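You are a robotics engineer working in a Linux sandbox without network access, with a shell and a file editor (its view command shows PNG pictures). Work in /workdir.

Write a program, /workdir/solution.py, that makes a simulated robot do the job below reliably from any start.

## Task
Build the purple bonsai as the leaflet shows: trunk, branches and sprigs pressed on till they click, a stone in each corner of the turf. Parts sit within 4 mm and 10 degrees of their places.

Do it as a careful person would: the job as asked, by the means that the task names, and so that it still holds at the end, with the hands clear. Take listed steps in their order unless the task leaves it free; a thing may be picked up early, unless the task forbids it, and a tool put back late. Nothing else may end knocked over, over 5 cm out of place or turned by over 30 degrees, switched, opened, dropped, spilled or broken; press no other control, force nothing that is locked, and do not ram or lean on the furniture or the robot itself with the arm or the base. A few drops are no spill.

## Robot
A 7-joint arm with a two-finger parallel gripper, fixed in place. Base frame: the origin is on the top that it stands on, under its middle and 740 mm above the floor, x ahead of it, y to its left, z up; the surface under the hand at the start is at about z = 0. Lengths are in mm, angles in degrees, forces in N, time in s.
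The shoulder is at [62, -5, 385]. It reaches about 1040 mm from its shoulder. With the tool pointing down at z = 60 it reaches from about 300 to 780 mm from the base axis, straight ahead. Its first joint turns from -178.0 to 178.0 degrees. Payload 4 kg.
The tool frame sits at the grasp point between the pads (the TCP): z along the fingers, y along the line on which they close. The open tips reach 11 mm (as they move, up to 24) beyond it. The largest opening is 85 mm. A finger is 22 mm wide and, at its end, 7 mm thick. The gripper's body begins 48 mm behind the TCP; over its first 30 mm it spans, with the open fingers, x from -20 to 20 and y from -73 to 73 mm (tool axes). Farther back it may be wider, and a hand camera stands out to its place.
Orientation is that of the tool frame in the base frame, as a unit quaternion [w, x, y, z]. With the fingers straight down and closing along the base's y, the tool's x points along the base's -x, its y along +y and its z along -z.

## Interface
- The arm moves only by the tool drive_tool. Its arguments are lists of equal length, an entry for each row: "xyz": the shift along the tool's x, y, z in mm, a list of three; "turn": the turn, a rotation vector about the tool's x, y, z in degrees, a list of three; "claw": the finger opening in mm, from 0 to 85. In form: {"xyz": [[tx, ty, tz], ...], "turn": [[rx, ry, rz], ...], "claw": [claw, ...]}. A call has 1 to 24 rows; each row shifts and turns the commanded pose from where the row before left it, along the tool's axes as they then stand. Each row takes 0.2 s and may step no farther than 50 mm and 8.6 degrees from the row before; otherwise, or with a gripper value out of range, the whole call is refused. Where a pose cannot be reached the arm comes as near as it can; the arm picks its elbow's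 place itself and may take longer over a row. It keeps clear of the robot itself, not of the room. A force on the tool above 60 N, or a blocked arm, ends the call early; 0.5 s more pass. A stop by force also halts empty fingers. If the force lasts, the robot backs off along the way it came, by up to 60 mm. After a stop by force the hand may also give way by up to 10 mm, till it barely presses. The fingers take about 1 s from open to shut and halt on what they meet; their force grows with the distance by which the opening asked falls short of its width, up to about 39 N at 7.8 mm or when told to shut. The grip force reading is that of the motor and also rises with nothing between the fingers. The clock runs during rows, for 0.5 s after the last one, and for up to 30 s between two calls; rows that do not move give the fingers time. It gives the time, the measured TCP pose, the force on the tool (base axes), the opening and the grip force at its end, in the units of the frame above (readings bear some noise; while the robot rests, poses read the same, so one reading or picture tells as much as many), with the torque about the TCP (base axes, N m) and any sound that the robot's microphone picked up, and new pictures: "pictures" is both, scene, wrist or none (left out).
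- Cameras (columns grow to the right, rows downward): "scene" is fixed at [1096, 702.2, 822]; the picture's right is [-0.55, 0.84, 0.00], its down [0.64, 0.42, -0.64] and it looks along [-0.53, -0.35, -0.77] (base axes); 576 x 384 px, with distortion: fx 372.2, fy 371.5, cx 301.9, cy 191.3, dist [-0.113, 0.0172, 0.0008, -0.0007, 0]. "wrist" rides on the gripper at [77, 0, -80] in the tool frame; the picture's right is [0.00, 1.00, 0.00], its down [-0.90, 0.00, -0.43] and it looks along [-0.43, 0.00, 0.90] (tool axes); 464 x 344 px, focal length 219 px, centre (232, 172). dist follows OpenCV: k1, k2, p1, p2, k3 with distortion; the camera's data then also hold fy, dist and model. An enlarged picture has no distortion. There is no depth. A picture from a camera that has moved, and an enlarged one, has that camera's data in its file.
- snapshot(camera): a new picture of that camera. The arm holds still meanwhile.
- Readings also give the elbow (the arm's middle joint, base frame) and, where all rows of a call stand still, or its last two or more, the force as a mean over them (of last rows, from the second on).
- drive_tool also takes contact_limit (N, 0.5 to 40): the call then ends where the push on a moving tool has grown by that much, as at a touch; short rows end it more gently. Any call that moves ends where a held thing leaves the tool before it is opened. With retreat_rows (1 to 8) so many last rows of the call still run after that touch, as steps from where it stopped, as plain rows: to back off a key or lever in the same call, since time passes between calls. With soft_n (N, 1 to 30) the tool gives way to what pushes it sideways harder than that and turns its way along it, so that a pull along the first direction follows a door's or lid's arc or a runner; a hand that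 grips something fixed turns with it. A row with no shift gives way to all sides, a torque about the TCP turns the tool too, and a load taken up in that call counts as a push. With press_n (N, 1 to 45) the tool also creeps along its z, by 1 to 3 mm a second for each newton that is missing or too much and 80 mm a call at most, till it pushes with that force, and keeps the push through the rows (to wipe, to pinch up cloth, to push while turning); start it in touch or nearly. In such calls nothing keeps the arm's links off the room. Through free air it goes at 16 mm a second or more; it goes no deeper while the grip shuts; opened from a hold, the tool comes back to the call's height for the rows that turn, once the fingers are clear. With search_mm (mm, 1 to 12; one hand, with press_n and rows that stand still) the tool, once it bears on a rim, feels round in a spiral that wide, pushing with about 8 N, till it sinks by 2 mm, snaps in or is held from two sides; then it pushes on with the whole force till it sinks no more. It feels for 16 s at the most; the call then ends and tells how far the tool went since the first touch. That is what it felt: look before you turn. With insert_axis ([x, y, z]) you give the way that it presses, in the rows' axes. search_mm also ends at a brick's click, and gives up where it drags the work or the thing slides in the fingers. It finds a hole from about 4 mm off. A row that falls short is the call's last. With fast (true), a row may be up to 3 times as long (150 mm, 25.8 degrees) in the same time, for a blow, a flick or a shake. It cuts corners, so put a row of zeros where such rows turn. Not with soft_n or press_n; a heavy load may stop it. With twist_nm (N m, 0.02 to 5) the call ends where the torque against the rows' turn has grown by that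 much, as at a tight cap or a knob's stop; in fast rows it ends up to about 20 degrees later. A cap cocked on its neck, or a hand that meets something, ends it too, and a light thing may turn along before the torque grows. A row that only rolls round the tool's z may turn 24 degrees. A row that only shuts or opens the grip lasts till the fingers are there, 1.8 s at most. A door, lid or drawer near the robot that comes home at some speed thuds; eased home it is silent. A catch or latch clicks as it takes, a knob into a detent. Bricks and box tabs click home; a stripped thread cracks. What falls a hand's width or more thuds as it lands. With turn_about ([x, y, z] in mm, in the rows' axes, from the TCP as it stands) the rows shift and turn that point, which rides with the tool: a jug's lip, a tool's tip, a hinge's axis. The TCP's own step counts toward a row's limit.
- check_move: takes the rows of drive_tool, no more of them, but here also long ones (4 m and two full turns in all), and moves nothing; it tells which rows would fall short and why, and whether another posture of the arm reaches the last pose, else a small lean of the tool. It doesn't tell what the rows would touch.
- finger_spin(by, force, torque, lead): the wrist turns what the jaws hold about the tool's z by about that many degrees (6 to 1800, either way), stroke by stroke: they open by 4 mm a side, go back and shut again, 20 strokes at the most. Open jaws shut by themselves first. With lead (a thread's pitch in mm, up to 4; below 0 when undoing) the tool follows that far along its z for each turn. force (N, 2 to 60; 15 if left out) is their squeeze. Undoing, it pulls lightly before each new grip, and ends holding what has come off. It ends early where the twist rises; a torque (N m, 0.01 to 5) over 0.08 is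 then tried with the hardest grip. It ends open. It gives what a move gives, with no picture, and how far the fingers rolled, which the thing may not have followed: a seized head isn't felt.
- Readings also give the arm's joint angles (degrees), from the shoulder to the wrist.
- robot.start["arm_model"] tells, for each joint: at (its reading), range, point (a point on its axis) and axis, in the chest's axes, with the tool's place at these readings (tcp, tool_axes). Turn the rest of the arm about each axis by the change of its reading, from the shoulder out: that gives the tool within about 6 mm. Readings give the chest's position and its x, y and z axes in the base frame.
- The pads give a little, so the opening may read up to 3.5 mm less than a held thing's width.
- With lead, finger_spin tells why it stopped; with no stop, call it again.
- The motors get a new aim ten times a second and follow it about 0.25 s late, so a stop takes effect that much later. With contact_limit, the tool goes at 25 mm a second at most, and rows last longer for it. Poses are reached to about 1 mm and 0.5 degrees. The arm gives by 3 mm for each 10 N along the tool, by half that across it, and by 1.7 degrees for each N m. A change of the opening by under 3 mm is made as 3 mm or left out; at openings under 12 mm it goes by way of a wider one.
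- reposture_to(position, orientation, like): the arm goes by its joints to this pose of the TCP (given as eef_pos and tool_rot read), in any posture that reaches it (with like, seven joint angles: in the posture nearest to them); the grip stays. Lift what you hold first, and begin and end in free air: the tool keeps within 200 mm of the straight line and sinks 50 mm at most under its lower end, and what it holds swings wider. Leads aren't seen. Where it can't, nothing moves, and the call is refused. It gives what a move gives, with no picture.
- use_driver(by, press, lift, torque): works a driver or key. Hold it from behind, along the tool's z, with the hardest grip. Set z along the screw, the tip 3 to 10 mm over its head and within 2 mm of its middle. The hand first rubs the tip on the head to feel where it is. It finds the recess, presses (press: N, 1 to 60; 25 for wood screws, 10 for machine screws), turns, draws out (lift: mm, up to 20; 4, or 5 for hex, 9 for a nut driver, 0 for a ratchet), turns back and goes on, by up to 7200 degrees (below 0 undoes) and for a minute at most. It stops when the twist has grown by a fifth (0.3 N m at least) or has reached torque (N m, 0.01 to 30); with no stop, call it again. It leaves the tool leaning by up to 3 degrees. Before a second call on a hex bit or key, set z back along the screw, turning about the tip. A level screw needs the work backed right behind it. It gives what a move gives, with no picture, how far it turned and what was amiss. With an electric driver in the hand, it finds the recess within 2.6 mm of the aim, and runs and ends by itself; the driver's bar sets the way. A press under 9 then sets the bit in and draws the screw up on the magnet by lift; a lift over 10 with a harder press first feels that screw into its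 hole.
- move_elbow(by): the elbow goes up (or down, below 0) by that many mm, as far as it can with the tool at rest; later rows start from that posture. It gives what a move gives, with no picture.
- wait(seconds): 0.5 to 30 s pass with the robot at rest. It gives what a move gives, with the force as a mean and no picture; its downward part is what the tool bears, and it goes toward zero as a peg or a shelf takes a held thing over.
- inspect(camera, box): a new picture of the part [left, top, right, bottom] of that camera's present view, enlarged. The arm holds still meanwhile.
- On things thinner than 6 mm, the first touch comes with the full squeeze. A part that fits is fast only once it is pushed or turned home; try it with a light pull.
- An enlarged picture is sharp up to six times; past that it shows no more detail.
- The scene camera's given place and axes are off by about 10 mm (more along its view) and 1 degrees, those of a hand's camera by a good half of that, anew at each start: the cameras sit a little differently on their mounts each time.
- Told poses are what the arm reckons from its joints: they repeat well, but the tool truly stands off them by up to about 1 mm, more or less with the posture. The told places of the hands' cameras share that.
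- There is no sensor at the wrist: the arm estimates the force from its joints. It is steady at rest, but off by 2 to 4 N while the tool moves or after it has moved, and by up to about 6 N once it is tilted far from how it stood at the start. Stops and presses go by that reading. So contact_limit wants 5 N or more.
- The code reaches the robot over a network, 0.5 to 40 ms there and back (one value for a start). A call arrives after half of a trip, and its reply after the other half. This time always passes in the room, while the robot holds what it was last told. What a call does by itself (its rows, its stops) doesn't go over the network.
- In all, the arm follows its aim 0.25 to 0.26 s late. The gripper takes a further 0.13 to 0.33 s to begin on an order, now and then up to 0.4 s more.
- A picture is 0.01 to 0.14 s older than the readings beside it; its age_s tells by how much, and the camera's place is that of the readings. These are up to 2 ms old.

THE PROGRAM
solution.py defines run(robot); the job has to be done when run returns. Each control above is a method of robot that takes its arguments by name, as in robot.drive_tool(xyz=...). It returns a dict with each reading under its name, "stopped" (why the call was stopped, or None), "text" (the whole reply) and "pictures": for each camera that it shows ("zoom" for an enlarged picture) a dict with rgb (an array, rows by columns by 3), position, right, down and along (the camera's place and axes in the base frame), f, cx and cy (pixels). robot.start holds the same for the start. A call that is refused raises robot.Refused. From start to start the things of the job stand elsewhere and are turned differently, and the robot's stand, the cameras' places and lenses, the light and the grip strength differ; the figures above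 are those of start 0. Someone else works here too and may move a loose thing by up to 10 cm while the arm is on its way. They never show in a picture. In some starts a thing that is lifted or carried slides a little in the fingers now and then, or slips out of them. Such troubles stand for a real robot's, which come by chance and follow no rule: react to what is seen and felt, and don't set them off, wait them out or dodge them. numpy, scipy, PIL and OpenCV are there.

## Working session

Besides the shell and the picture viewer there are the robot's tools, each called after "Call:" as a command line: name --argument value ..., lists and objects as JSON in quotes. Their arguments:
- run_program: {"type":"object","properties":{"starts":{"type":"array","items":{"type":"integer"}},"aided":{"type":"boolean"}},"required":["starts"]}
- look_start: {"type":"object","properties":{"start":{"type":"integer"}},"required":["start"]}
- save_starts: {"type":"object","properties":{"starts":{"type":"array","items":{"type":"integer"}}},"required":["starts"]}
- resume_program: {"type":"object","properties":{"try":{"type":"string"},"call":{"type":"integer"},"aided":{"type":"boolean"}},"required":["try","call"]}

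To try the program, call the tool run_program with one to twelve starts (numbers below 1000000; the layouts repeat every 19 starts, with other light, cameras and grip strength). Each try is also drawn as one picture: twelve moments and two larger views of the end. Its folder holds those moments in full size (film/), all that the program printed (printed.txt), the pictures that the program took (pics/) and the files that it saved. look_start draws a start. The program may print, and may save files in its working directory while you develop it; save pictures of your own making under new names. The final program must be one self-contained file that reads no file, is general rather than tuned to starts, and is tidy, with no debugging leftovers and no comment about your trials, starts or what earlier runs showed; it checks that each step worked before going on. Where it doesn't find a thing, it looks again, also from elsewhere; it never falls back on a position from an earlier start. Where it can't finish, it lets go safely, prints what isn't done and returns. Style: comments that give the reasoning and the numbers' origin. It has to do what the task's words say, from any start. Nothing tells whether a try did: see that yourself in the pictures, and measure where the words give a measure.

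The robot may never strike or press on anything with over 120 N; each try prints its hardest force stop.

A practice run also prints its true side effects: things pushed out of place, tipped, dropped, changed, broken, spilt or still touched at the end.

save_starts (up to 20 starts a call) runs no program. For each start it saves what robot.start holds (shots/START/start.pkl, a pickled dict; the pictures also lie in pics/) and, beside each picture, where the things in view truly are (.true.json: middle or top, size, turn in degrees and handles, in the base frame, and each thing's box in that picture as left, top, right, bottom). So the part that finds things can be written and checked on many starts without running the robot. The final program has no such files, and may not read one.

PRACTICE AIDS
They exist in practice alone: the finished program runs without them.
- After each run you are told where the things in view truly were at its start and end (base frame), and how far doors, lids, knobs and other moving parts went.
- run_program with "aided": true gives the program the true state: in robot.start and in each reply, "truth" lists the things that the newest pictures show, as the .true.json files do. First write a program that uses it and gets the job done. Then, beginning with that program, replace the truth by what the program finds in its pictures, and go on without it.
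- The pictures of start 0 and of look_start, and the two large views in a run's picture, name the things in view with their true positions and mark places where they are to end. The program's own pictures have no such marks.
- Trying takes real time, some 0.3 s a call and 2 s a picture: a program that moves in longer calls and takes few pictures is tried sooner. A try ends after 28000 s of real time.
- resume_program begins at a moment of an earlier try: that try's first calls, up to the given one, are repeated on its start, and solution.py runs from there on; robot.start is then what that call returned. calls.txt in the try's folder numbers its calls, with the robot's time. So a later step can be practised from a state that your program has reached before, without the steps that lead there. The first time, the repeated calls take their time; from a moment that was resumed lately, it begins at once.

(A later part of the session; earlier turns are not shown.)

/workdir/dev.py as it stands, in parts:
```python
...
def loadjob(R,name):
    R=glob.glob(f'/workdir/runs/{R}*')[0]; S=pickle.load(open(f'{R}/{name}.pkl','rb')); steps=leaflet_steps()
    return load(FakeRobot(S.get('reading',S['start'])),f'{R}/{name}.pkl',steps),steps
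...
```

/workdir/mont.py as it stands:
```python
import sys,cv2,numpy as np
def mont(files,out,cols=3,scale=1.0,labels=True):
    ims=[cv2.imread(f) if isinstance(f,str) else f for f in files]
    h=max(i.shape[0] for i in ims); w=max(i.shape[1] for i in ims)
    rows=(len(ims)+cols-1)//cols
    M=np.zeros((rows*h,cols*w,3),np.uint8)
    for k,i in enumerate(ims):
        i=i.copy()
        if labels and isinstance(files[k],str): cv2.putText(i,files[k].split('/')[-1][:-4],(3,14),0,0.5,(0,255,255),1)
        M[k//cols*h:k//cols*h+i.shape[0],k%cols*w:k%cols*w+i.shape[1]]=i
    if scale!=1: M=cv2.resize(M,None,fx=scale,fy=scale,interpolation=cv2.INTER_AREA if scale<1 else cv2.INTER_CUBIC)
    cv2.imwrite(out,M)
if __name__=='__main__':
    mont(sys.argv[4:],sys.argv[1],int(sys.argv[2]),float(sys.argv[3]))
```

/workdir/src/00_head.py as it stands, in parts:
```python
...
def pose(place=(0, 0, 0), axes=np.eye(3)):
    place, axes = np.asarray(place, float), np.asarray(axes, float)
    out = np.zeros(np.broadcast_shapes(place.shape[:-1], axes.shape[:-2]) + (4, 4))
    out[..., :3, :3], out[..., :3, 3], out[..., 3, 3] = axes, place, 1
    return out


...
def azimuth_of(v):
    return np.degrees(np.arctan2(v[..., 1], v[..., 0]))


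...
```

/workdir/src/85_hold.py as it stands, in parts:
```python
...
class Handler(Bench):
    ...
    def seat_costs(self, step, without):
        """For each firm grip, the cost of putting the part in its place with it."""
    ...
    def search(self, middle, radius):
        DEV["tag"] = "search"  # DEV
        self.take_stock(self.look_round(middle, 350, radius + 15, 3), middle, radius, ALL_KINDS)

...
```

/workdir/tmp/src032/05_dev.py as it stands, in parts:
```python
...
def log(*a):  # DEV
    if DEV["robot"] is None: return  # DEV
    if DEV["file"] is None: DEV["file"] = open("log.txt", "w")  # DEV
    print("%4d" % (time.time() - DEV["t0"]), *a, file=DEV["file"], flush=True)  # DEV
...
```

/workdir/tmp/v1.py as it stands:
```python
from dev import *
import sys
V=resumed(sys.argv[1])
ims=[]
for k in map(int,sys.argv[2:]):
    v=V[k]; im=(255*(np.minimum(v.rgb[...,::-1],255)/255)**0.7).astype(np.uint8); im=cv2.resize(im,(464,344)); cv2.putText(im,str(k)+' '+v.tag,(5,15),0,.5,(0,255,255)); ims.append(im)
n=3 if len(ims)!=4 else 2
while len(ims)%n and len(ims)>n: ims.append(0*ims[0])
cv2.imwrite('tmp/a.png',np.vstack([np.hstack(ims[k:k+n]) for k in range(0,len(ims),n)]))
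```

```bash
cd /workdir && python tmp/v1.py 037_start53 79 80 81 82 && sed -n 235,274p src/40_parts.py; grep -n "BOARD" src/40_parts.py src/70_find.py | cut -c1-200
```

```text
    return Kind(name, Shape([]), balls, pins=[(x, y, BOARD_TOP + 4) for x, y in pegs], core=core)


BOARD_TOP = 14.0
BOARDS = [board_kind("sprig board", 100, 135, block((-75, 0, 75), (-112.5, -37.5, 37.5, 112.5), [0])[:, :2], 4),
          board_kind("branch board", 115, 150, [(-76, 85), (65, 75), (30, -6), (-33, -121)], 8)]


PLANTER, STONE, TRUNK, SPRIG = planter_kind(), stone_kind(), trunk_kind(), sprig_kind()
BRANCHES = {
    "red": branch_kind("long branch", "red", LONG_LIMBS, [(100, 0, 44), (57, 34, 56), (52, -34, 62)]),
    "yellow": branch_kind("short branch", "yellow", SHORT_LIMBS, [(84, 0, 42), (40, -34, 54), (42, 34, 60)]),
    "blue": branch_kind("forked branch", "blue", FORKED_LIMBS, [(72, 0, 44), (26, 31, 58), (30, -31, 62)])}


class Part(Body):
    def __init__(self, kind, at, play=(4, 4, 4, 6, 6, 6)):
        super().__init__(kind.shape, at, play, pivot=kind.middle)
        self.kind, self.views = kind, []
        self.tried, self.failures = [], 0  # the grips that have failed on it, and how often it has as a whole

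    @property
    def on_peg(self):
        """Whether it stands upright on a board."""
        return self.kind is not STONE and self.pose[2, 2] > 0.99 and abs(self.pose[2, 3] - BOARD_TOP) < 5

    @property
    def middle(self):
        return apply(self.pose, self.kind.middle)

    def is_at(self, other):
        """Whether two finds of a kind must be one and the same thing. A sprig's stem may have been mistaken."""
        heart = CROWN if self.kind is SPRIG else self.kind.middle
        return norm(apply(self.pose - other.pose, heart)) < 25

    @property
    def balls(self):
        return placed_balls(self.pose, self.kind.balls)


src/40_parts.py:126:            if z - radius < BOARD_TOP:
src/40_parts.py:232:    core = block((-a, a), (-b, b), (0, BOARD_TOP))
src/40_parts.py:235:    return Kind(name, Shape([]), balls, pins=[(x, y, BOARD_TOP + 4) for x, y in pegs], core=core)
src/40_parts.py:238:BOARD_TOP = 14.0
src/40_parts.py:239:BOARDS = [board_kind("sprig board", 100, 135, block((-75, 0, 75), (-112.5, -37.5, 37.5, 112.5), [0])[:, :2], 4),
src/40_parts.py:259:        return self.kind is not STONE and self.pose[2, 2] > 0.99 and abs(self.pose[2, 3] - BOARD_TOP) < 5
```

View /workdir/tmp/a.png

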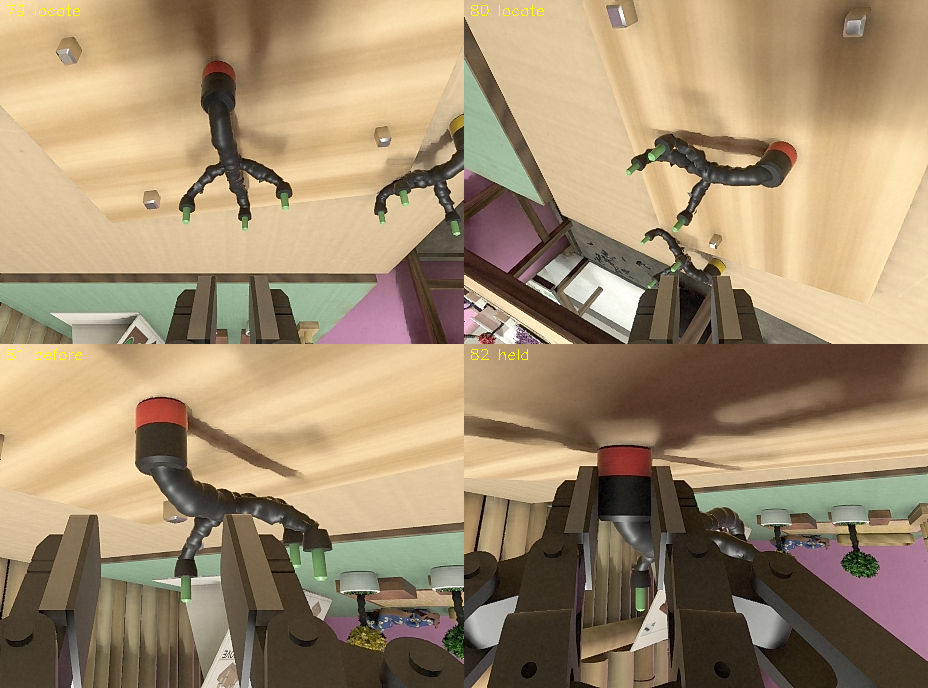

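```bash
cd /workdir && cat > tmp/pg.py <<'EOF'
import re,glob,sys
for f in sorted(glob.glob('runs/*/log.txt')):
    if int(f[5:8])<23: continue
    L=open(f).read().splitlines(); step=''
    for i,l in enumerate(L):
        if '=====' in l: step=l.split('===== ')[1]
        if re.match(r' *\d+ grip \d+ cost',l) and ('branch' in step and 'sprig' not in step or 'trunk'==step):
            seg=L[i:i+22]
            t=[s for s in seg if ' truth ' in s]
            if not t: continue
            m=re.search(r'truth \[([^]]*)\].*tilt (\d+)',t[0])
            if not m or int(m.group(2))>3: continue
            F=[]
            for s in seg:
                mm=re.search(r'(drive_tool|wait) (\{.*?\}) -> t\d+ \[([^]]*)\] F\[([^]]*)\] w([\d.]+)',s)
                if mm: F.append((mm.group(1)[0]+('L' if '25' in mm.group(2) else ''),mm.group(3).split(',')[2].strip(),mm.group(4).replace(' ','')))
                if 'in hand' in s: break
            print(f[5:17],step[:6],l.split('z in part')[1][:52],m.group(1).split(',')[2],' '.join('%s z%s(%s)'%x for x in F[2:]), 'THUD' if any('thud' in s for s in L[i:i+32]) else '')
EOF
python tmp/pg.py | cut -c1-260
```

```text
023_start0/l trunk  [-0.3 -0.7 -0.6] at [  5.1   0.6 127.6] z [ 0.3  0.  154.0 d z194.2(-1.7,0.9,-1.5) d z194.2(1.3,-0.5,-2.5) w z194.2(1.2,-0.5,-2.3) dL z193.3(-0.2,-2.2,8.2) d z192.7(-3.6,-3.9,13.6) w z192.7(-3.3,-3.5,12.6) d z192.6(-3.9,-3.4,8.1) d z192.6(-
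023_start0/l long b  [ 0.5  0.1 -0.9] at [ 9.4 -2.4 48.3] z [ 0.4  0.2 -  50.0 d z62.7(-0.9,-1.0,1.0) d z63.6(1.0,-1.9,1.1) w z63.6(0.9,-1.9,1.3) dL z102.6(-1.5,0.2,-6.2) w z102.7(-1.5,0.1,-6.3) 
023_start0/l short   [ 0.  0. -1.] at [ 0.   0.  33.4] z [ 0.  0. -1.]  175.0 d z179.9(1.0,-0.7,0.5) d z180.2(0.8,-0.3,0.7) w z180.3(1.0,-0.3,0.5) dL z179.9(-1.8,-0.9,8.0) d z179.6(-3.3,-0.8,12.0) dL z179.4(-4.2,-1.3,15.8) dL z179.1(-6.5,-1.6,21.5) d z175.1(-2
023_start1/l trunk  [ 0.5 -0.6 -0.7] at [ -4.   -1.2 128.5] z [-0.5  0.  154.0 d z192.3(-1.4,-2.8,-1.0) d z192.3(-0.9,-3.2,-1.2) w z192.3(-0.8,-3.2,-1.4) d z191.0(-2.9,-4.0,8.8) w z191.0(-2.9,-3.9,8.9) d z191.0(-1.3,-2.8,3.9) d z188.7(-2.4,-0.9,0.0) d z236.2(1
023_start1/l long b  [ 0.7  0.2 -0.7] at [-16.9  -4.5  32.5] z [ 0.6  0.  50.0 d z47.5(-0.1,0.2,1.4) d z47.7(0.5,1.5,1.5) w z47.7(0.5,1.6,1.7) dL z87.6(0.2,2.7,-0.1) w z87.5(0.2,2.6,-0.1) 
023_start2/l trunk  [ 0.5 -0.6 -0.7] at [ -4.   -1.2 128.5] z [-0.5  0.  154.0 d z192.7(-1.2,-2.0,2.5) d z193.0(-1.0,-1.8,2.7) w z193.0(-1.0,-1.8,2.7) d z192.8(-1.6,-2.3,7.6) d z192.6(-2.8,-3.3,12.0) d z191.9(-2.9,-3.1,16.6) d z191.3(-4.9,-2.7,21.0) w z191.3(-
023_start2/l long b  [ 0.5 -0.1 -0.8] at [ 9.8  1.7 49.9] z [ 0.5 -0.  -  50.0 d z63.9(-1.9,-2.3,1.6) d z63.9(-3.2,-0.5,1.4) w z63.9(-3.3,-0.5,1.4) dL z104.0(-0.6,-3.6,0.5) w z104.0(-0.6,-3.7,0.6) 
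023_start2/l short   [-0.3 -0.3 -0.9] at [47.6 40.  70.1] z [ 0.3  0.4 -  49.0 d z81.7(-1.9,-1.0,2.7) d z82.1(0.0,-0.4,2.8) w z82.1(0.3,-0.2,3.3) dL z121.4(-3.3,-2.8,-5.7) w z121.7(-2.8,-2.9,-5.2) THUD
023_start2/l short   [ 0.7  0.3 -0.7] at [32.4 30.4 71.6] z [ 0.2 -0.6 -  49.0 d z82.7(-0.4,-3.7,0.2) d z84.6(-4.2,-4.8,0.1) w z84.6(-4.2,-4.7,0.2) dL z122.9(-1.2,-3.9,-6.5) w z122.7(-1.3,-3.8,-6.5) THUD
023_start3/l trunk  [-0.7 -0.4 -0.6] at [  8.9  -3.1 127.9] z [ 0.2  0.  154.0 d z194.0(0.5,-1.1,1.0) d z194.3(1.6,-1.6,1.3) w z194.2(1.8,-1.6,1.6) d z194.0(0.9,-1.1,7.3) d z193.5(0.6,-0.6,11.0) dL z192.7(-3.6,2.9,15.9) w z192.7(-3.5,2.8,15.6) d z192.6(-2.9,1.
023_start3/l long b  [ 0.6  0.4 -0.7] at [-15.2  -8.7  32.5] z [ 0.7 -0.  50.0 d z47.3(1.3,-0.1,1.8) d z47.5(1.1,-0.3,2.0) w z47.5(1.3,-0.4,2.2) dL z87.6(0.9,0.0,1.5) w z87.6(1.1,0.1,1.4) 
023_start3/l short   [ 0.  0. -1.] at [ 0.   0.  33.4] z [-0.  0. -1.]  184.0 d z180.6(1.5,0.5,-0.9) d z180.7(1.5,0.5,-0.7) w z180.7(1.5,0.5,-0.8) d z180.5(-1.8,2.2,8.9) d z180.4(-1.3,2.0,11.9) d z180.4(-3.3,2.7,17.0) dL z178.2(-5.3,3.4,19.7) dL z170.3(-3.5,2.
024_start0/l long b  [ 0.5 -0.  -0.9] at [-9.2  0.  30.9] z [ 0.5  0.1 -  50.0 d z45.5(-0.3,1.0,1.0) d z45.3(-1.4,-0.1,1.0) w z45.3(-1.2,-0.5,1.1) dL z85.4(-0.1,0.9,-0.3) w z85.1(-0.2,1.0,-0.2) 
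025_start0/l long b  [ 0.5 -0.  -0.9] at [-9.2  0.  30.9] z [ 0.5  0.1 -  50.0 d z45.9(-1.5,1.7,2.0) d z46.0(-1.1,1.9,2.2) w z46.0(-1.1,1.9,2.2) dL z86.7(-0.6,0.0,-0.3) w z86.3(-0.7,0.2,-0.3) 
025_start1/l long b  [ 0.3 -0.  -1. ] at [-4.8  0.  32.8] z [ 0.2  0.1 -  50.0 d z47.1(1.0,0.0,-2.1) d z47.1(-0.2,1.4,-2.3) w z47.1(0.0,1.0,-2.3) dL z86.9(0.2,1.3,-1.4) w z86.7(0.3,1.3,-1.4) 
025_start2/l long b  [ 0.4  0.3 -0.9] at [-8.  -4.6 30.9] z [ 0.3  0.3 -  50.0 d z46.0(-2.1,-2.3,3.9) d z46.1(-2.5,-2.3,4.1) w z46.1(-2.5,-2.3,4.1) dL z86.5(-2.4,-2.6,0.6) w z86.3(-2.4,-2.5,0.8) 
025_start2/l short   [-0.4 -0.4 -0.8] at [48.4 41.4 72.3] z [ 0.3  0.5 -  49.0 d z85.0(-3.9,-1.7,3.2) d z85.2(-3.9,-1.5,3.4) w z85.2(-3.8,-1.7,3.5) d z94.9(-4.0,-1.1,-1.8) d z99.2(-2.6,-3.5,3.2) dL z125.1(-2.6,-1.6,0.4) w z125.1(-2.7,-1.7,0.4) 
025_start4/l long b  [ 0.5  0.5 -0.7] at [-12.4 -12.4  32.5] z [ 0.5  0.  50.0 d z47.0(-0.5,1.8,0.8) d z46.8(-2.4,1.4,1.2) w z46.8(-2.4,1.4,1.2) dL z87.8(-2.2,1.4,-0.6) w z87.4(-2.2,1.4,-0.6) 
030_start0/l long b  [ 0.4  0.5 -0.8] at [19.9 -9.7 49.8] z [ 0.3  0.5 -  50.0 d z64.1(-0.4,0.5,-1.0) d z64.5(-1.7,1.5,-0.2) w z64.4(-1.7,1.9,0.1) d z71.4(-3.4,0.7,-1.2) d z81.9(-0.8,-0.1,-1.3) dL z103.3(-1.1,2.0,-2.0) w z103.7(-1.2,1.8,-1.6) 
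030_start1/l long b  [ 0.2 -0.1 -1. ] at [-4.6  1.2 32.8] z [ 0.2 -0.  -  50.0 d z46.0(2.2,0.0,0.4) d z46.2(1.9,0.0,0.6) w z46.2(1.8,0.0,0.9) dL z86.7(0.6,0.6,1.5) w z86.0(0.5,0.6,1.4) 
030_start2/l long b  [ 0.7 -0.  -0.7] at [-17.5   0.   32.5] z [ 0.7  0.  50.0 d z48.3(-2.2,-3.0,2.9) d z48.3(-2.4,-3.2,2.6) w z48.3(-2.5,-3.2,2.6) dL z88.1(-2.7,-1.6,0.0) w z87.9(-2.7,-1.7,0.1) 
030_start2/l short   [-0.5 -0.  -0.9] at [65.1 -1.7 44.4] z [ 0.5  0.1 -  49.0 d z56.1(-1.8,-2.6,2.4) d z56.4(-2.6,-4.1,1.1) w z56.4(-2.5,-4.1,1.1) d z66.4(-4.6,-3.7,-0.9) d z68.8(-3.6,-2.2,0.0) dL z96.5(-1.1,-2.5,-0.2) w z96.2(-1.2,-2.5,-0.3) 
030_start5/l long b  [ 0.5  0.1 -0.9] at [-8.9 -2.4 30.9] z [ 0.3 -0.3 -  50.0 d z46.2(-0.7,1.7,0.0) d z46.3(-1.0,1.9,0.0) w z46.3(-1.0,1.9,0.2) dL z85.6(0.6,1.3,0.3) w z85.6(0.5,1.2,0.3) 
031_start27/ long b  [ 0.4  0.2 -0.9] at [-8.  -4.6 30.9] z [ 0.3  0.3 -  50.0 d z45.6(-0.5,-2.5,1.1) d z45.5(-4.5,-1.4,0.9) w z45.5(-4.8,-0.8,0.8) dL z85.6(-1.6,-2.2,-0.4) w z85.3(-1.6,-2.1,-0.4) 
031_start30/ long b  [ 0.2 -0.1 -1. ] at [-4.6  1.2 32.8] z [ 0.2 -0.1 -  50.0 d z47.1(-4.5,-1.0,0.5) d z48.2(-4.5,-0.8,0.5) w z48.2(-4.5,-0.6,0.7) dL z88.0(-3.6,-0.8,-0.2) w z87.7(-3.6,-0.8,-0.2) 
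031_start32/ long b  [ 0.4  0.5 -0.8] at [19.9 -9.7 49.8] z [ 0.4  0.5 -  50.0 d z62.8(-1.9,-1.9,1.6) d z62.9(-3.6,-1.0,2.1) w z62.9(-3.8,-1.1,2.1) d z69.7(-1.1,-2.9,0.3) d z78.4(-2.2,-1.5,-1.1) dL z102.1(-2.3,-1.7,-0.3) w z102.0(-2.2,-1.7,-0.4) 
031_start34/ long b  [ 0.4  0.2 -0.9] at [-8.  -4.6 30.9] z [ 0.4  0.3 -  50.0 d z45.3(0.4,-0.8,1.6) d z45.4(0.8,-1.0,1.9) w z45.4(1.0,-1.4,1.9) dL z85.6(0.7,0.0,-0.8) w z85.7(0.7,0.1,-1.0) 
032_start28/ long b  [ 0.5 -0.  -0.9] at [-9.2  0.  30.9] z [ 0.5 -0.1 -  50.0 d z46.1(0.3,1.1,-1.5) d z46.3(-0.3,0.7,-1.6) w z46.3(-0.1,0.7,-1.5) dL z86.7(1.4,1.8,-1.0) w z86.5(1.4,2.0,-1.0) 
032_start31/ long b  [ 0.7 -0.  -0.7] at [-17.5   0.   32.5] z [ 0.7 -0.  50.0 d z46.8(1.3,-0.5,1.0) d z47.0(1.0,-0.6,1.3) w z47.0(1.1,-0.6,1.3) dL z87.2(1.1,-0.3,0.8) w z86.9(1.0,-0.2,0.9) 
032_start35/ long b  [ 0.5  0.  -0.9] at [-9.2  0.  30.9] z [ 0.4 -0.  -  50.0 d z44.5(-0.2,-1.0,0.3) d z45.4(-1.7,-3.4,0.9) w z45.4(-1.5,-4.0,0.9) dL z85.0(-0.8,-0.4,0.1) w z84.6(-0.7,-0.5,0.0) 
033_start23/ long b  [ 0.4  0.5 -0.8] at [19.9 -9.7 49.8] z [ 0.4  0.4 -  50.0 d z61.9(0.0,0.2,-0.9) d z63.5(0.0,2.4,1.3) w z63.5(0.0,2.8,1.5) d z70.0(1.2,0.2,-0.9) d z79.3(2.3,-0.8,-1.2) dL z103.4(-0.3,0.4,-1.0) w z103.0(-0.1,0.4,-0.7) 
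033_start54/ long b  [ 0.7 -0.  -0.7] at [-17.5   0.   32.5] z [ 0.7 -0.  50.0 d z46.9(-2.3,1.9,-0.2) d z47.3(-1.9,1.9,-1.0) w z47.3(-1.9,2.1,-0.7) dL z87.4(-1.0,-0.3,-2.3) w z87.1(-1.0,-0.2,-2.4) 
034_start25/ long b  [ 0.7 -0.2 -0.7] at [-16.9   4.5  32.5] z [ 0.2 -0.  50.0 d z48.4(-0.6,-2.3,0.4) d z48.5(-0.4,-1.8,0.1) w z48.5(-0.5,-1.7,0.3) dL z88.2(0.1,-2.7,0.3) w z88.0(0.1,-2.7,0.3) 
034_start37/ long b  [ 0.5  0.1 -0.9] at [-8.9 -2.4 30.9] z [ 0.3  0.4 -  50.0 d z45.2(0.0,-0.1,-0.9) d z45.2(0.2,0.8,-0.8) w z45.2(-0.2,0.8,-0.7) dL z84.7(1.3,-1.0,-1.1) w z84.5(1.1,-1.1,-1.1) 
034_start46/ long b  [ 0.6 -0.4 -0.7] at [-15.2   8.7  32.5] z [ 0.7 -0.  50.0 d z49.0(-0.9,-1.4,0.1) d z49.1(-0.9,-0.8,0.4) w z49.1(-1.0,-0.7,0.6) dL z89.4(0.5,-1.1,-0.7) w z89.0(0.4,-1.1,-0.7) 
034_start49/ long b  [ 0.3 -0.  -1. ] at [-4.8  0.  32.8] z [ 0.2  0.  -  50.0 d z47.0(0.8,-0.7,-1.1) d z47.2(1.1,0.0,-0.9) w z47.2(1.1,0.2,-0.8) dL z87.5(0.6,-0.3,-0.6) w z87.3(0.6,-0.3,-0.7) 
034_start51/ long b  [ 0.4  0.5 -0.8] at [19.9 -9.7 49.8] z [ 0.4  0.5 -  50.0 d z62.2(1.1,-2.4,-2.1) d z63.1(0.2,-0.7,-0.5) w z63.1(0.2,-0.7,-0.5) d z68.2(1.2,-3.1,-2.1) d z78.5(1.3,-3.4,-0.5) dL z102.6(1.5,-2.1,-2.3) w z102.2(1.5,-2.1,-2.2) 
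037_start53/ long b  [ 0.5 -0.5 -0.7] at [-12.4  12.4  32.5] z [ 0.6 -0.  50.0 d z46.7(-4.0,0.2,-0.2) d z46.5(-4.9,0.5,0.0) w z46.5(-5.3,0.9,0.1) dL z86.2(-1.5,-0.4,-5.9) w z86.2(-1.7,-0.4,-6.0) THUD
037_start56/ long b  [ 0.5  0.1 -0.9] at [-8.9 -2.4 30.9] z [ 0.3  0.4 -  50.0 d z44.5(1.3,0.7,-1.2) d z45.0(0.0,0.8,-0.6) w z45.0(-0.1,1.0,-0.5) dL z85.0(0.2,-0.8,-1.5) w z84.6(0.3,-0.7,-1.6) 
037_start61/ long b  [ 0.4  0.5 -0.8] at [19.9 -9.7 49.8] z [ 0.4  0.4 -  50.0 d z63.5(0.1,-1.0,0.5) d z63.8(0.0,-1.3,0.7) w z63.8(0.0,-1.0,0.8) d z71.2(-0.7,1.4,-1.5) d z80.8(-0.8,-1.9,-1.5) dL z104.1(0.0,-1.4,-0.9) w z104.0(0.0,-1.4,-0.9) 
037_start70/ long b  [ 0.3 -0.  -1. ] at [-4.8  0.  32.8] z [ 0.2 -0.  -  50.0 d z46.9(-2.6,-0.2,2.2) d z46.9(-2.5,-0.7,2.7) w z46.9(-2.4,-0.7,2.6) dL z87.1(-1.0,0.4,0.1) w z87.4(-1.0,0.4,0.1) 
037_start73/ long b  [ 0.7 -0.  -0.7] at [-17.5   0.   32.5] z [ 0.7 -0.  50.0 d z47.8(1.2,-1.4,1.9) d z47.6(1.3,-0.8,2.2) w z47.6(1.5,-0.8,2.3) dL z87.5(0.9,0.3,0.6) w z87.1(0.9,0.3,0.7) 
```

```bash
cd /workdir && grep -n "=====" runs/037_start70/log.txt | cut -c1-100; awk 'NR>=2040 && NR<=2305' runs/037_start70/log.txt | grep -E "=====|ranks|pick |detour|grip [0-9]|laid|bring|TROUBLE|located|truth" | cut -c1-170 | head -70
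```

```text
136: 125 ===== stone 1
225: 176 ===== stone 2
412: 273 ===== stone 3
495: 311 ===== stone 4
580: 354 ===== trunk
837: 508 ===== long branch
1046: 665 ===== short branch
1352: 896 ===== forked branch
1535:1017 ===== sprig 1 on the forked branch
1617:1069 ===== sprig 2 on the forked branch
1712:1129 ===== sprig 3 on the forked branch
1798:1183 ===== sprig 1 on the trunk
1882:1234 ===== sprig 1 on the long branch
1972:1291 ===== sprig 2 on the long branch
2064:1352 ===== sprig 3 on the long branch
3518:2661 ===== sprig 1 on the short branch
3611:2724 ===== sprig 2 on the short branch
3706:2787 ===== sprig 3 on the short branch
3941:2944 ===== sprig 3 on the long branch
1329    truth [671.0, 253.0, 234.0] 43.0 1 err [0.9 0.7 0.5] az -58 tilt 1
1352 ===== sprig 3 on the long branch
1353 ranks [20.7 22.1 20.9 20.8]
1360 located match 0.53 53
1360    truth [59.0, 316.0, 21.0] 42.0 90 err [154.1 -17.5  14.1] az -11 tilt 90
1360 pick 26 seat 144 both 0 best inf
1366 detour 27.7 61 322
1377 grip 0 cost 27.7 width 42.0 z in part [-0. -1. -0.] at [ 0.   8.5 43. ] z [-0.  0. -1.]
1378    truth [59.0, 316.0, 21.0] 42.0 90 err [156.  -17.   14.2] az -8 tilt 90
1386    truth [59.0, 316.0, 21.0] 42.0 90 err [156.8 -15.   52.4] az -143 tilt 89
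1386 bring [25.9 26.1 26.1 26.2] 6 False
1402 laid down at [ 0.5  0.2 -0.9] [390.  118.6  21.5] [0.9 0.5 0. ] tilt 90
1407 ranks [21.7 20.9 20.6 24.6]
1416 located match 0.91 47
1416    truth [343.0, 124.0, 21.0] 111.0 90 err [0.5 0.3 0.1] az 111 tilt 90
1416 pick 17 seat 144 both 0 best inf
1426 detour 26.7 68 308
1436 grip 1 cost 26.7 width 42.0 z in part [ 0.8 -0.5 -0.3] at [-14.    8.1  47.3] z [-0.3 -0.  -1. ]
1437    truth [343.0, 124.0, 21.0] 111.0 90 err [0.3 0.3 0.1] az 112 tilt 90
1447    truth [343.0, 124.0, 61.0] 112.0 90 err [-0.3  0.2 -0.5] az 97 tilt 89
1447 bring [25.  25.  25.5 25.7] 5 False
1453 laid down at [-0.8 -0.4  0.2] [309.9  78.8  21.5] [0.9 0.5 0. ] tilt 90
1458 ranks [20.9 24.6  3.7 24.6]
1466 located match 0.97 40
1466    truth [336.0, 91.0, 21.0] 120.0 90 err [-71.3  11.6  -0. ] az -140 tilt 90
1466 pick 7 seat 144 both 0 best inf
1475 detour 27.9 63 301
1485 grip 5 cost 27.9 width 48.0 z in part [-0.5 -0.8 -0.4] at [ 4.9 12.6 49.3] z [-0.1 -0.6 -0.8]
1486    truth [336.0, 91.0, 21.0] 120.0 90 err [-71.1  11.6  -0. ] az -140 tilt 90
1495    truth [336.0, 91.0, 21.0] 120.0 90 err [-71.   10.9  38.3] az -138 tilt 90
1495 bring [24.4 25.8 26.2 26.2] 7 False
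1502 laid down at [-0.3  0.4 -0.5] [230.6 -11.8  21.5] [-0.5  0.9  0. ] tilt 90
1507 ranks [20.7 24.7 20.5 26.5]
1515 located match 0.98 47
1515    truth [336.0, 91.0, 21.0] 120.0 90 err [-0.   0.9 -0. ] az 120 tilt 90
1515 pick 17 seat 144 both 0 best inf
1526 detour 26.3 65 302
1533 grip 0 cost 26.3 width 42.0 z in part [ 0.8 -0.5 -0.3] at [-14.    8.1  47.3] z [-0.4  0.1 -0.9]
1534    truth [336.0, 91.0, 21.0] 120.0 90 err [-0.3  0.8 -0. ] az 120 tilt 90
1543    truth [336.0, 92.0, 60.0] 120.0 90 err [-0.2  0.4 -0. ] az 119 tilt 90
1543 bring [25.2 25.2 25.3 25.6] 3 False
1551 laid down at [-0.3 -0.1  0.5] [305.8  93.8  21.5] [1. 0. 0.] tilt 90
1556 TROUBLE the sprig does not come to lie in a useful way
1557 ranks [20.8 24.6 26.5 24.6]
```

```bash
cd /workdir && cat src/50_plan.py; grep -n "def sprig_kind" -A42 src/40_parts.py; sed -n 1,60p tmp/dev.py | grep -n "def "; ls runs/037_start70/bench 2>/dev/null | tr '\n' ' '; ls runs/037_start70 | head -30 | tr '\n' ' '
```

```text
# ---------------------------------------------------------------- keeping clear and planning

class Trouble(Exception):
    """A step did not work as planned."""


class NoWay(Trouble):
    """There is no way to a place, or the robot would not go it."""


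def faces(corners):
    """The planes (outward normal, offset) of a convex block."""
    return np.unique(ConvexHull(corners).equations.round(4), axis=0).astype(np.float32)


# The robot's own stand, measured in pictures: the plate, the foot under it, the pole and the arm's column.
STAND_BLOCKS = [faces(block((-97, 123), (-135, 220), (50, 104))), faces(drum(0, 0, -10, 60, 115, count=8)),
                faces(drum(-55, 175, 100, 1500, 45, count=8))]
STAND_BALLS = loop_balls([(-89, -127, 96), (115, -127, 96), (115, 212, 96), (-89, 212, 96)], 8, 16)
POLE_HEADING = 123  # seen from the shoulder; the arm cannot swing past it, nor need it go as far the other way
COLUMN = faces(drum(60, 0, 100, 440, 62, count=8))


class Obstacles:
    """What the robot has to keep clear of: convex blocks and balls. Gaps are told up to FAR."""

    FAR = 40.0

    def __init__(self, blocks, balls):
        self.blocks, self.balls = blocks, balls
        self.tree = cKDTree(self.balls[:, :3])

    def block_gap(self, points, radii=0.0, blocks=None):
        """The least gap of each group of balls (groups x balls x 3) to the blocks."""
        points = points.astype(np.float32)
        gaps = np.full(len(points), self.FAR)
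        middle = points.mean(1)
        size = norm(points - middle[:, None]).max(1) + np.max(radii)
        for planes in blocks or self.blocks + [COLUMN]:
            near = (middle @ planes[:, :3].T + planes[:, 3]).max(1) < size + self.FAR
            outside = np.full(points[near].shape[:2], -np.inf, np.float32)
            for plane in planes:
                np.maximum(outside, points[near] @ plane[:3] + plane[3], outside)
            gaps[near] = np.minimum(gaps[near], (outside - radii).min(1))
        return gaps

    def ball_gap(self, points, radii):
        distance, nearest = self.tree.query(points, 3, distance_upper_bound=self.FAR + np.max(radii) + 10)
        return np.minimum(((distance - np.r_[self.balls[:, 3], 0][nearest]).min(-1) - radii).min(1), self.FAR)

    def hand_gap(self, tools, opening, most=FAR):
        near = self.balls[cKDTree(tools[:, :3, 3] - 110 * tools[:, :3, 2]).query(self.balls[:, :3])[0] < 170 + most]
        return np.minimum(self.block_gap(apply(tools, hand_corners(opening))), gap_to_balls(tools, opening, near, most=most))

    def load_gap(self, tools, load):
        points = apply(tools, load[:, :3])
        return np.minimum(self.block_gap(points, load[:, 3]), self.ball_gap(points, load[:, 3]))

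    def arm_gap(self, kin, q):
        """The links, about 95 mm thick, as rows of balls."""
        tools, points, _ = kin.chain(q)
        shoulder, elbow, wrist, flange = points[:, 1], points[:, 3], points[:, 5], tools[:, :3, 3] - 255 * tools[:, :3, 2]
        upper = shoulder[:, None] + np.linspace(0.4, 1, 5)[:, None] * (elbow - shoulder)[:, None]
        fore = np.concatenate([elbow[:, None] + np.linspace(0.15, 1, 6)[:, None] * (wrist - elbow)[:, None], flange[:, None]], 1)
        return np.minimum.reduce([self.block_gap(upper, 55, self.blocks), self.block_gap(fore, 52), self.ball_gap(fore, 52)])


JOINT_WEIGHT = np.array([1.0, 1.0, 0.6, 0.8, 0.5, 0.6, 0.25])  # about how far each joint swings the hand
SWIVELS = (0, -25, 25, -55, 55, -80)  # the last one reaches round the pole


def short_of(value, wish):
    """0 where a value is as good as wished, rising to 1 as it falls to nothing."""
    return np.clip(1 - value / wish, 0, None)


def best_postures(kin, obstacles, stations, near):
    """For tool poses that follow each other on short straight ways (stations x ways x 4 x 4): the cost of each way
    (inf where the arm cannot go it) and the best posture at its first station."""
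    q = np.stack([kin.postures(station, SWIVELS) for station in stations])
    slack = kin.slack(q).min(0)
    fine = (slack > 3) & (np.abs(q - q[0]).max((0, 3)) < 50) & (np.abs(q[0, ..., 0]) < POLE_HEADING)
    cost = np.full(fine.shape, np.inf)
    if fine.any():
        ways = q[:, fine]
        gap_left = np.min([obstacles.arm_gap(kin, postures) for postures in ways[:2]], 0)
        # A straight wrist or elbow makes small moves of the tool into large ones of the joints.
        bent = short_of(np.abs(ways[..., 5]).min(0), 25) + short_of(ways[..., 3].min(0), 25)
        cost[fine] = np.where(gap_left > 4, 2 * short_of(slack[fine], 15) + 2 * short_of(gap_left, 30) + 2 * bent
                              + np.abs(ways[0] - near) @ JOINT_WEIGHT / 300, np.inf)
    cost += np.tile(np.abs(SWIVELS), 2) / 120
    best = cost.argmin(1)
    rows = np.arange(len(best))
    return cost[rows, best], np.nan_to_num(q[0, rows, best])


BACK_OFF, LIFT = 70.0, 40.0  # the open hand comes and goes along its fingers; the full hand goes up and down


def rate_grips(kin, obstacles, tools, widths, spare, near, least=1.2, way=UP):
    """The cost of taking or leaving a thing with the hand at each of these poses, and the postures there."""
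    clear = np.full(len(tools), 8.0)
    for width in np.unique(widths):
        for back, up, opening in ([(0, 0, width), (0, 0, width + spare)] + [(b, 0, width + spare) for b in (20, 45, BACK_OFF)]
                                  + [(0, u, width) for u in (15, LIFT)]):
            rows = np.nonzero((widths == width) & (clear > least))[0]
            moved = shifted(tools[rows] @ pose([0, 0, -back]), up * way)
            over_table = apply(moved, hand_corners(opening))[..., 2].min(1, initial=99) > least
            clear[rows[~over_table]] = least
            if over_table.any():
                rows = rows[over_table]
                clear[rows] = np.minimum(clear[rows], obstacles.hand_gap(moved[over_table], opening, 8) - 0.04 * (back + up))
    cost, q = np.full(len(tools), np.inf), np.zeros((len(tools), 7))
    rows = clear > least
    if rows.any():
        at = tools[rows]
        cost[rows], q[rows] = best_postures(kin, obstacles, [at, at @ pose([0, 0, -BACK_OFF]), shifted(at, LIFT * way)], near)
    return cost + 4 * short_of(clear, 7) ** 2, q


def loose_grips(kin, obstacles, part, count=1500):
    """Random pinches on a part's holds, among those that the arm can reach and that keep the hand off the table.
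    Near the end of its reach few will do, and only fingers that point away from the shoulder."""
    way = part.middle - kin.shoulder
    far = np.clip((norm(way) - 800) / 200, 0, 1)
    random, kind, many = np.random.default_rng(part.failures), part.kind, int((20 + 50 * far) * count)
    holds = kind.holds[random.integers(len(kind.holds), size=many)]
    widths = 2 * holds[:, 3]
    fingers = heading(azimuth_of(way) + random.uniform(-1, 1, many) * (180 - 135 * far), -np.degrees(np.arcsin(random.uniform(0.15, 1, many))))
    axes = frame_zy(fingers, np.cross(UP, fingers) + 1e-6) @ axis_turns(UP, random.normal(0, 25, many) + random.choice((0, 180), many))
    upright = fingers[:, 2] < -0.9
    axes[upright] = axes[upright] @ axis_turns(UP, random.uniform(0, 360, upright.sum()))
    depth = random.uniform(3.5, 10, many)  # of the pad past the hold's middle
    tools = pose(apply(part.pose, holds[:, :3]), axes) @ pose(np.column_stack([random.uniform(-5, 5, many), 0 * depth, depth - tip_depth(widths)]))
    rows = np.nonzero((kin.slack(kin.postures(tools, (0, -40, 40))) > 3).any(1))[0][:4 * count]
    for width in np.unique(widths):
        some = rows[widths[rows] == width]
        rows = np.setdiff1d(rows, some[obstacles.block_gap(apply(tools[some], hand_corners(width + kind.spare))) < 1])
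    rows = rows[:count]
    weight_arm = norm(holds[rows, :3] - kind.middle) / 60  # far from its middle a part hangs askew
    return kind.pinches(inv(part.pose) @ tools[rows], widths[rows], 1.5 + weight_arm + short_of(depth[rows], 7))


def find_route(kin, obstacles, start, goal, opening, load=None, allowed=None):
    """Postures to go through, joint by joint, or None. Tries the shortest ways through a cloud of raised postures
    and checks only those. `allowed` says where the tool may be."""

    def gaps(q):
        tools = kin.forward(q)
        found = np.minimum(obstacles.hand_gap(tools, opening, 25), obstacles.arm_gap(kin, q))
        found = found if load is None else np.minimum(found, obstacles.load_gap(tools, load))
        return (found if allowed is None else np.where(allowed(tools[:, :3, 3]), found, -1)), tools[:, :3, 3]

    end_gaps, ends = gaps(np.array([start, goal]))

    def free(q):
        """20 mm to spare, except near an end that is itself closer than that to something."""
        found, places = gaps(q)
        return found > np.minimum(20, (end_gaps - 1.5 + 0.12 * norm(places[:, None] - ends)).min(1))

    def way_is_free(a, b):
        steps = int(np.abs(b - a) @ JOINT_WEIGHT / 1.8) + 3
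        return free(np.linspace(a, b, steps)).all()

    if way_is_free(start, goal):
        return [goal]
    random = np.random.default_rng(0)
    for count, scatter in ((50, 10), (200, 30)):
        share = np.r_[np.zeros(count // 4), np.ones(count // 4), random.random(count // 2)]
        cloud = start + share[:, None] * (goal - start)
        cloud += random.normal(0, scatter, cloud.shape) * (0.15 + 4 * share * (1 - share))[:, None]
        tools = kin.forward(cloud) @ pose(np.outer(random.uniform(0, 80, len(cloud)), -UP))
        raised = kin.refine(shifted(tools, np.outer(random.uniform(0, 10 * scatter + 130, len(cloud)), UP)), cloud, 4)[0]
        cloud[:, 1] -= np.sign(cloud[:, 1]) * random.uniform(0, scatter + 15, len(cloud))  # with a straight wrist, only the shoulder lifts the hand calmly
        cloud = np.vstack([raised, cloud[::2]])
        nodes = np.vstack([start, goal, cloud[free(cloud) & (kin.slack(cloud) > 4)]])
        length = norm((nodes[:, None] - nodes) * JOINT_WEIGHT) + 12
        length[0, 1] = length[1, 0] = 0  # no link
        known = set()
        for _ in range(3 * count):
            before = dijkstra(length, indices=1, return_predecessors=True)[1]
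            if before[0] < 0:
                break
            route = [0]
            while route[-1] != 1:
                route.append(before[route[-1]])
            for a, b in zip(route, route[1:]):
                if (a, b) not in known and not way_is_free(nodes[a], nodes[b]):
                    length[a, b] = length[b, a] = 0
                    break
                known.add((a, b))
            else:
                return list(nodes[route[1:]])
    return None


190:def sprig_kind():
191-    # Only a stem that leans toward the hand camera is seen past the crown.
192-    firm = [(tool, width, cost + 2.0 * np.clip(1 + tool[2, 0] / 0.4, 0, 1) + 1.0 * (tool[2, 2] > 0.1))
193-            for tool, width, cost in grips_on(CROWN, UP, 42, 0, depths=(8, 14))]
194-    return Kind("sprig", sprig_shape(), [drum_balls(0, 0, 24, 60, 21.5), drum_balls(0, 0, 0, 26, 6)], firm,
195-                [(0, 0, 35, 21), (*CROWN, 21), (0, 0, 51, 21), (0, 0, 8, 6)], presses_on([0, 0, 60], 0, ALL_ROUND, (-40, -20, 0, 20, 40)), spare=14)
196-
197-
198-def stone_kind():
199-    balls = [[x, y, 10, 10] for x in (-7, 0, 7) for y in (-3.3, 3.3)]
200-    # From above, as tilted pads would roll it. Across, it is widest 14 mm up, so the fingertips may stay above its
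201-    # middle and clear the rim in a corner of the turf. Along, it is widest in the middle and squirts out of such a grip.
202-    firm = [(pose([0, 0, 10], rot(turn * UP) @ rot(180 * EX) @ rot(lean * EY)) @ pose([0, 0, depth - abs(lean) / 15 - tip_depth(width)]),
203-             width, cost + abs(lean) / 30)
204-            for turns, width, depth, cost in (((0, 180), 27, 2, 0), ((0, 180), 27, -1, 4), ((90, 270), 35, 3.5, 1))
205-            for turn in turns for lean in (-30, -15, 0, 15, 30)]
206-    return Kind("stone", Shape([("stone", STONE_CORNERS)]), [balls], firm, [(0, 0, 10, 13.5)], spare=9)
207-
208-
209-def rounded(a, b, radius, z):
210-    """The outline of a level rectangle with half sides a and b and round corners."""
211-    return np.vstack([[sx * (a - radius), sy * (b - radius), z] + radius * heading(np.arange(0, 91, 15.0) + 90 * quarter)
212-                      for quarter, (sx, sy) in enumerate([(1, 1), (-1, 1), (-1, -1), (1, -1)])])
213-
214-
215-# The planter's origin is the middle of its foot; its label faces -y, and the peg stands 10 mm left of the middle.
216-TURF, RIM = 56.0, 73.7
217-TRUNK_SEAT = pose([-10, 0, 64.6])
218-STONE_PLACES = [pose([x, y, TURF]) for x in (-74, 74) for y in (-34, 34)]
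219-
220-
221-def planter_kind():
222-    lip = np.vstack([rounded(113, 68.1, 12.6, RIM), rounded(114.7, 69.8, 14.3, RIM - 1.7), rounded(114.7, 69.8, 14.3, 58.4)])
223-    pot = np.vstack([rounded(108, 63, 14, 58.4), rounded(100, 55, 14, 0)])
224-    shape = Shape([("white", lip), ("hidden", pot), ("grey", drum(-10, 0, 64.4, 64.6, 19.2))])
225-    walls = [loop_balls(rounded(110.4, 65.4, 10, RIM - 4.5), 4.6, 5), loop_balls(rounded(108.5, 63.5, 10, 60), 6.3, 8)]
226-    return Kind("planter", shape, walls + [drum_balls(-10, 0, 52, 64.6, 19.2), drum_balls(-10, 0, 64, 82, 7.5)],
227-                core=block((-108, 108), (-63, 63), (0, TURF - 1)))
228-
229-
230-def board_kind(name, a, b, pegs, radius):
231-    """A board 14 mm thick with half sides a and b, and pegs 13 mm high. Its edges are faint, hence 2 mm more bulk."""
232-    core = block((-a, a), (-b, b), (0, BOARD_TOP))
bench.pkl calls.txt done0.pkl done1.pkl done10.pkl done11.pkl done12.pkl done13.pkl done14.pkl done15.pkl done16.pkl done17.pkl done2.pkl done3.pkl done4.pkl done5.pkl done6.pkl done7.pkl done8.pkl done9.pkl film film.png held0.pkl held1.pkl held10.pkl held11.pkl held12.pkl held13.pkl held14.pkl held15.pkl sed: can't read tmp/dev.py: No such file or directory
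```

```bash
cd /workdir && grep -n "^def \|^class " dev.py; grep -n "def grips_on" -A22 src/40_parts.py; cat > tmp/t30.py <<'EOF'
from dev import *
import sys
job,steps=loadjob('037_start70','done13')
step=steps[14]; print(step.name, (job.planter.pose@step.seat)[:3,3])
sc=job.seat_costs(step,None)
g=step.kind.grips
T=g['tool']
fam=np.unique(T[:,2].round(2)+0.0,axis=0,return_inverse=True)
for k,f in enumerate(fam[0]):
    r=fam[1].ravel()==k
    print(f, r.sum(), 'cost %.1f'%sc[r].min())
print('leaflet',job.leaflet[:3,3], azimuth_of(job.leaflet[:3,0]))
EOF
python tmp/t30.py
```

```text
7:def logview(p,mount=None,bias=0):
11:def draw(view,bodies,k=1,gamma=0.7,fitted=True):
25:def six(M,N=None): 
28:def baviews(R,tags):
35:def shapefit(make,theta,sigma,sets,reaches,extra=None,hand=hand_body,view_play=ARM_PLAY,verbose=True):
73:def rect(v,T,xr,yr,res,grid=10,gamma=1):
80:def tri(views,pix):
85:def lines(im,view,pts,col=(0,255,255),closed=True,k=1):
89:class FakeRobot:
91:def start_arm(n): return Arm(FakeRobot(pickle.load(open(f'/workdir/shots/{n}/start.pkl','rb'))))
93:def truth(n):
99:def runviews(R,mount=None,only=None):
110:def survey(n,R=None):
114:def resumed(R):
132:def loadjob(R,name):
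135:def show(im,k=2):
31:def grips_on(middle, axis, width, cost, depths=(6, 13)):
32-    """Ways to pinch a cylinder: the closing line turned round its axis, the fingers leant about that line (at 0
33-    they point against the axis), their tips so deep past the middle. A slanting pad reaches deeper with its corner,
34-    so its tip may stay short. Rows of (tool pose, width, cost)."""
35-    axis = unit(axis)
36-    first = frame_zy(-axis, EY if abs(axis[1]) < 0.9 else EX)
37-    grips = []
38-    for lean in np.arange(-120, 121, 15.0):  # no hand gets at a part's place from below
39-        across, along = abs(np.sin(np.radians(lean))), abs(np.cos(np.radians(lean)))
40-        for depth in depths:
41-            least = depth == min(depths)
42-            depth -= 9 * along * least * (across > 0.6)
43-            grips += [(pose(middle, rot(axis * turn) @ first @ rot([0, lean, 0])) @ pose([0, 0, depth - tip_depth(width)]),
44-                       width, cost + 0.4 * least) for turn in ALL_ROUND]
45-    return grips
46-
47-
48-def presses_on(top, width, turns, leans):
49-    """Ways to set the fingertips' lowest edge on a level face, with what stands on it (so wide) between them."""
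50-    return [(pose(top, rot(turn * UP) @ rot(180 * EX) @ rot(lean * EY)) @ pose([11 * np.sign(lean), 0, -tip_depth(width)]),
51-             width, abs(lean) / 15) for turn in turns for lean in leans]
52-
53-
sprig 3 on the long branch [669.14 185.72 188.15]
[-1.  0.  0. 43.] 48 cost inf
[-0.97  0.   -0.26 45.19] 24 cost inf
[-0.97  0.   -0.26 47.34] 24 cost inf
[-0.97  0.    0.26 38.66] 24 cost inf
[-0.97  0.    0.26 40.81] 24 cost inf
[-0.87  0.   -0.5  47.23] 24 cost inf
[-0.87  0.   -0.5  52.48] 24 cost inf
[-0.87  0.    0.5  33.52] 24 cost inf
[-0.87  0.    0.5  38.77] 24 cost inf
[-0.71  0.   -0.71 48.98] 24 cost inf
[-0.71  0.   -0.71 57.72] 24 cost inf
[-0.5   0.   -0.87 50.32] 24 cost inf
[-0.5   0.   -0.87 55.52] 24 cost inf
[-0.26  0.   -0.97 51.17] 24 cost 2.6
[-0.26  0.   -0.97 56.97] 24 cost 2.4
[ 0.    0.   -1.   51.46] 24 cost 2.8
[ 0.    0.   -1.   57.46] 24 cost 3.2
[ 0.26  0.   -0.97 51.17] 24 cost 3.4
[ 0.26  0.   -0.97 56.97] 24 cost 3.5
[ 0.5   0.   -0.87 50.32] 24 cost inf
[ 0.5   0.   -0.87 55.52] 24 cost inf
[ 0.71  0.   -0.71 48.98] 24 cost inf
[ 0.71  0.   -0.71 57.72] 24 cost inf
[ 0.87  0.   -0.5  47.23] 24 cost inf
[ 0.87  0.   -0.5  52.48] 24 cost inf
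[ 0.87  0.    0.5  33.52] 24 cost inf
[ 0.87  0.    0.5  38.77] 24 cost inf
[ 0.97  0.   -0.26 45.19] 24 cost inf
[ 0.97  0.   -0.26 47.34] 24 cost inf
[ 0.97  0.    0.26 38.66] 24 cost inf
[ 0.97  0.    0.26 40.81] 24 cost inf
[ 1.  0.  0. 43.] 48 cost inf
leaflet [527.36  50.98   0.01] -174.69810492684914
```

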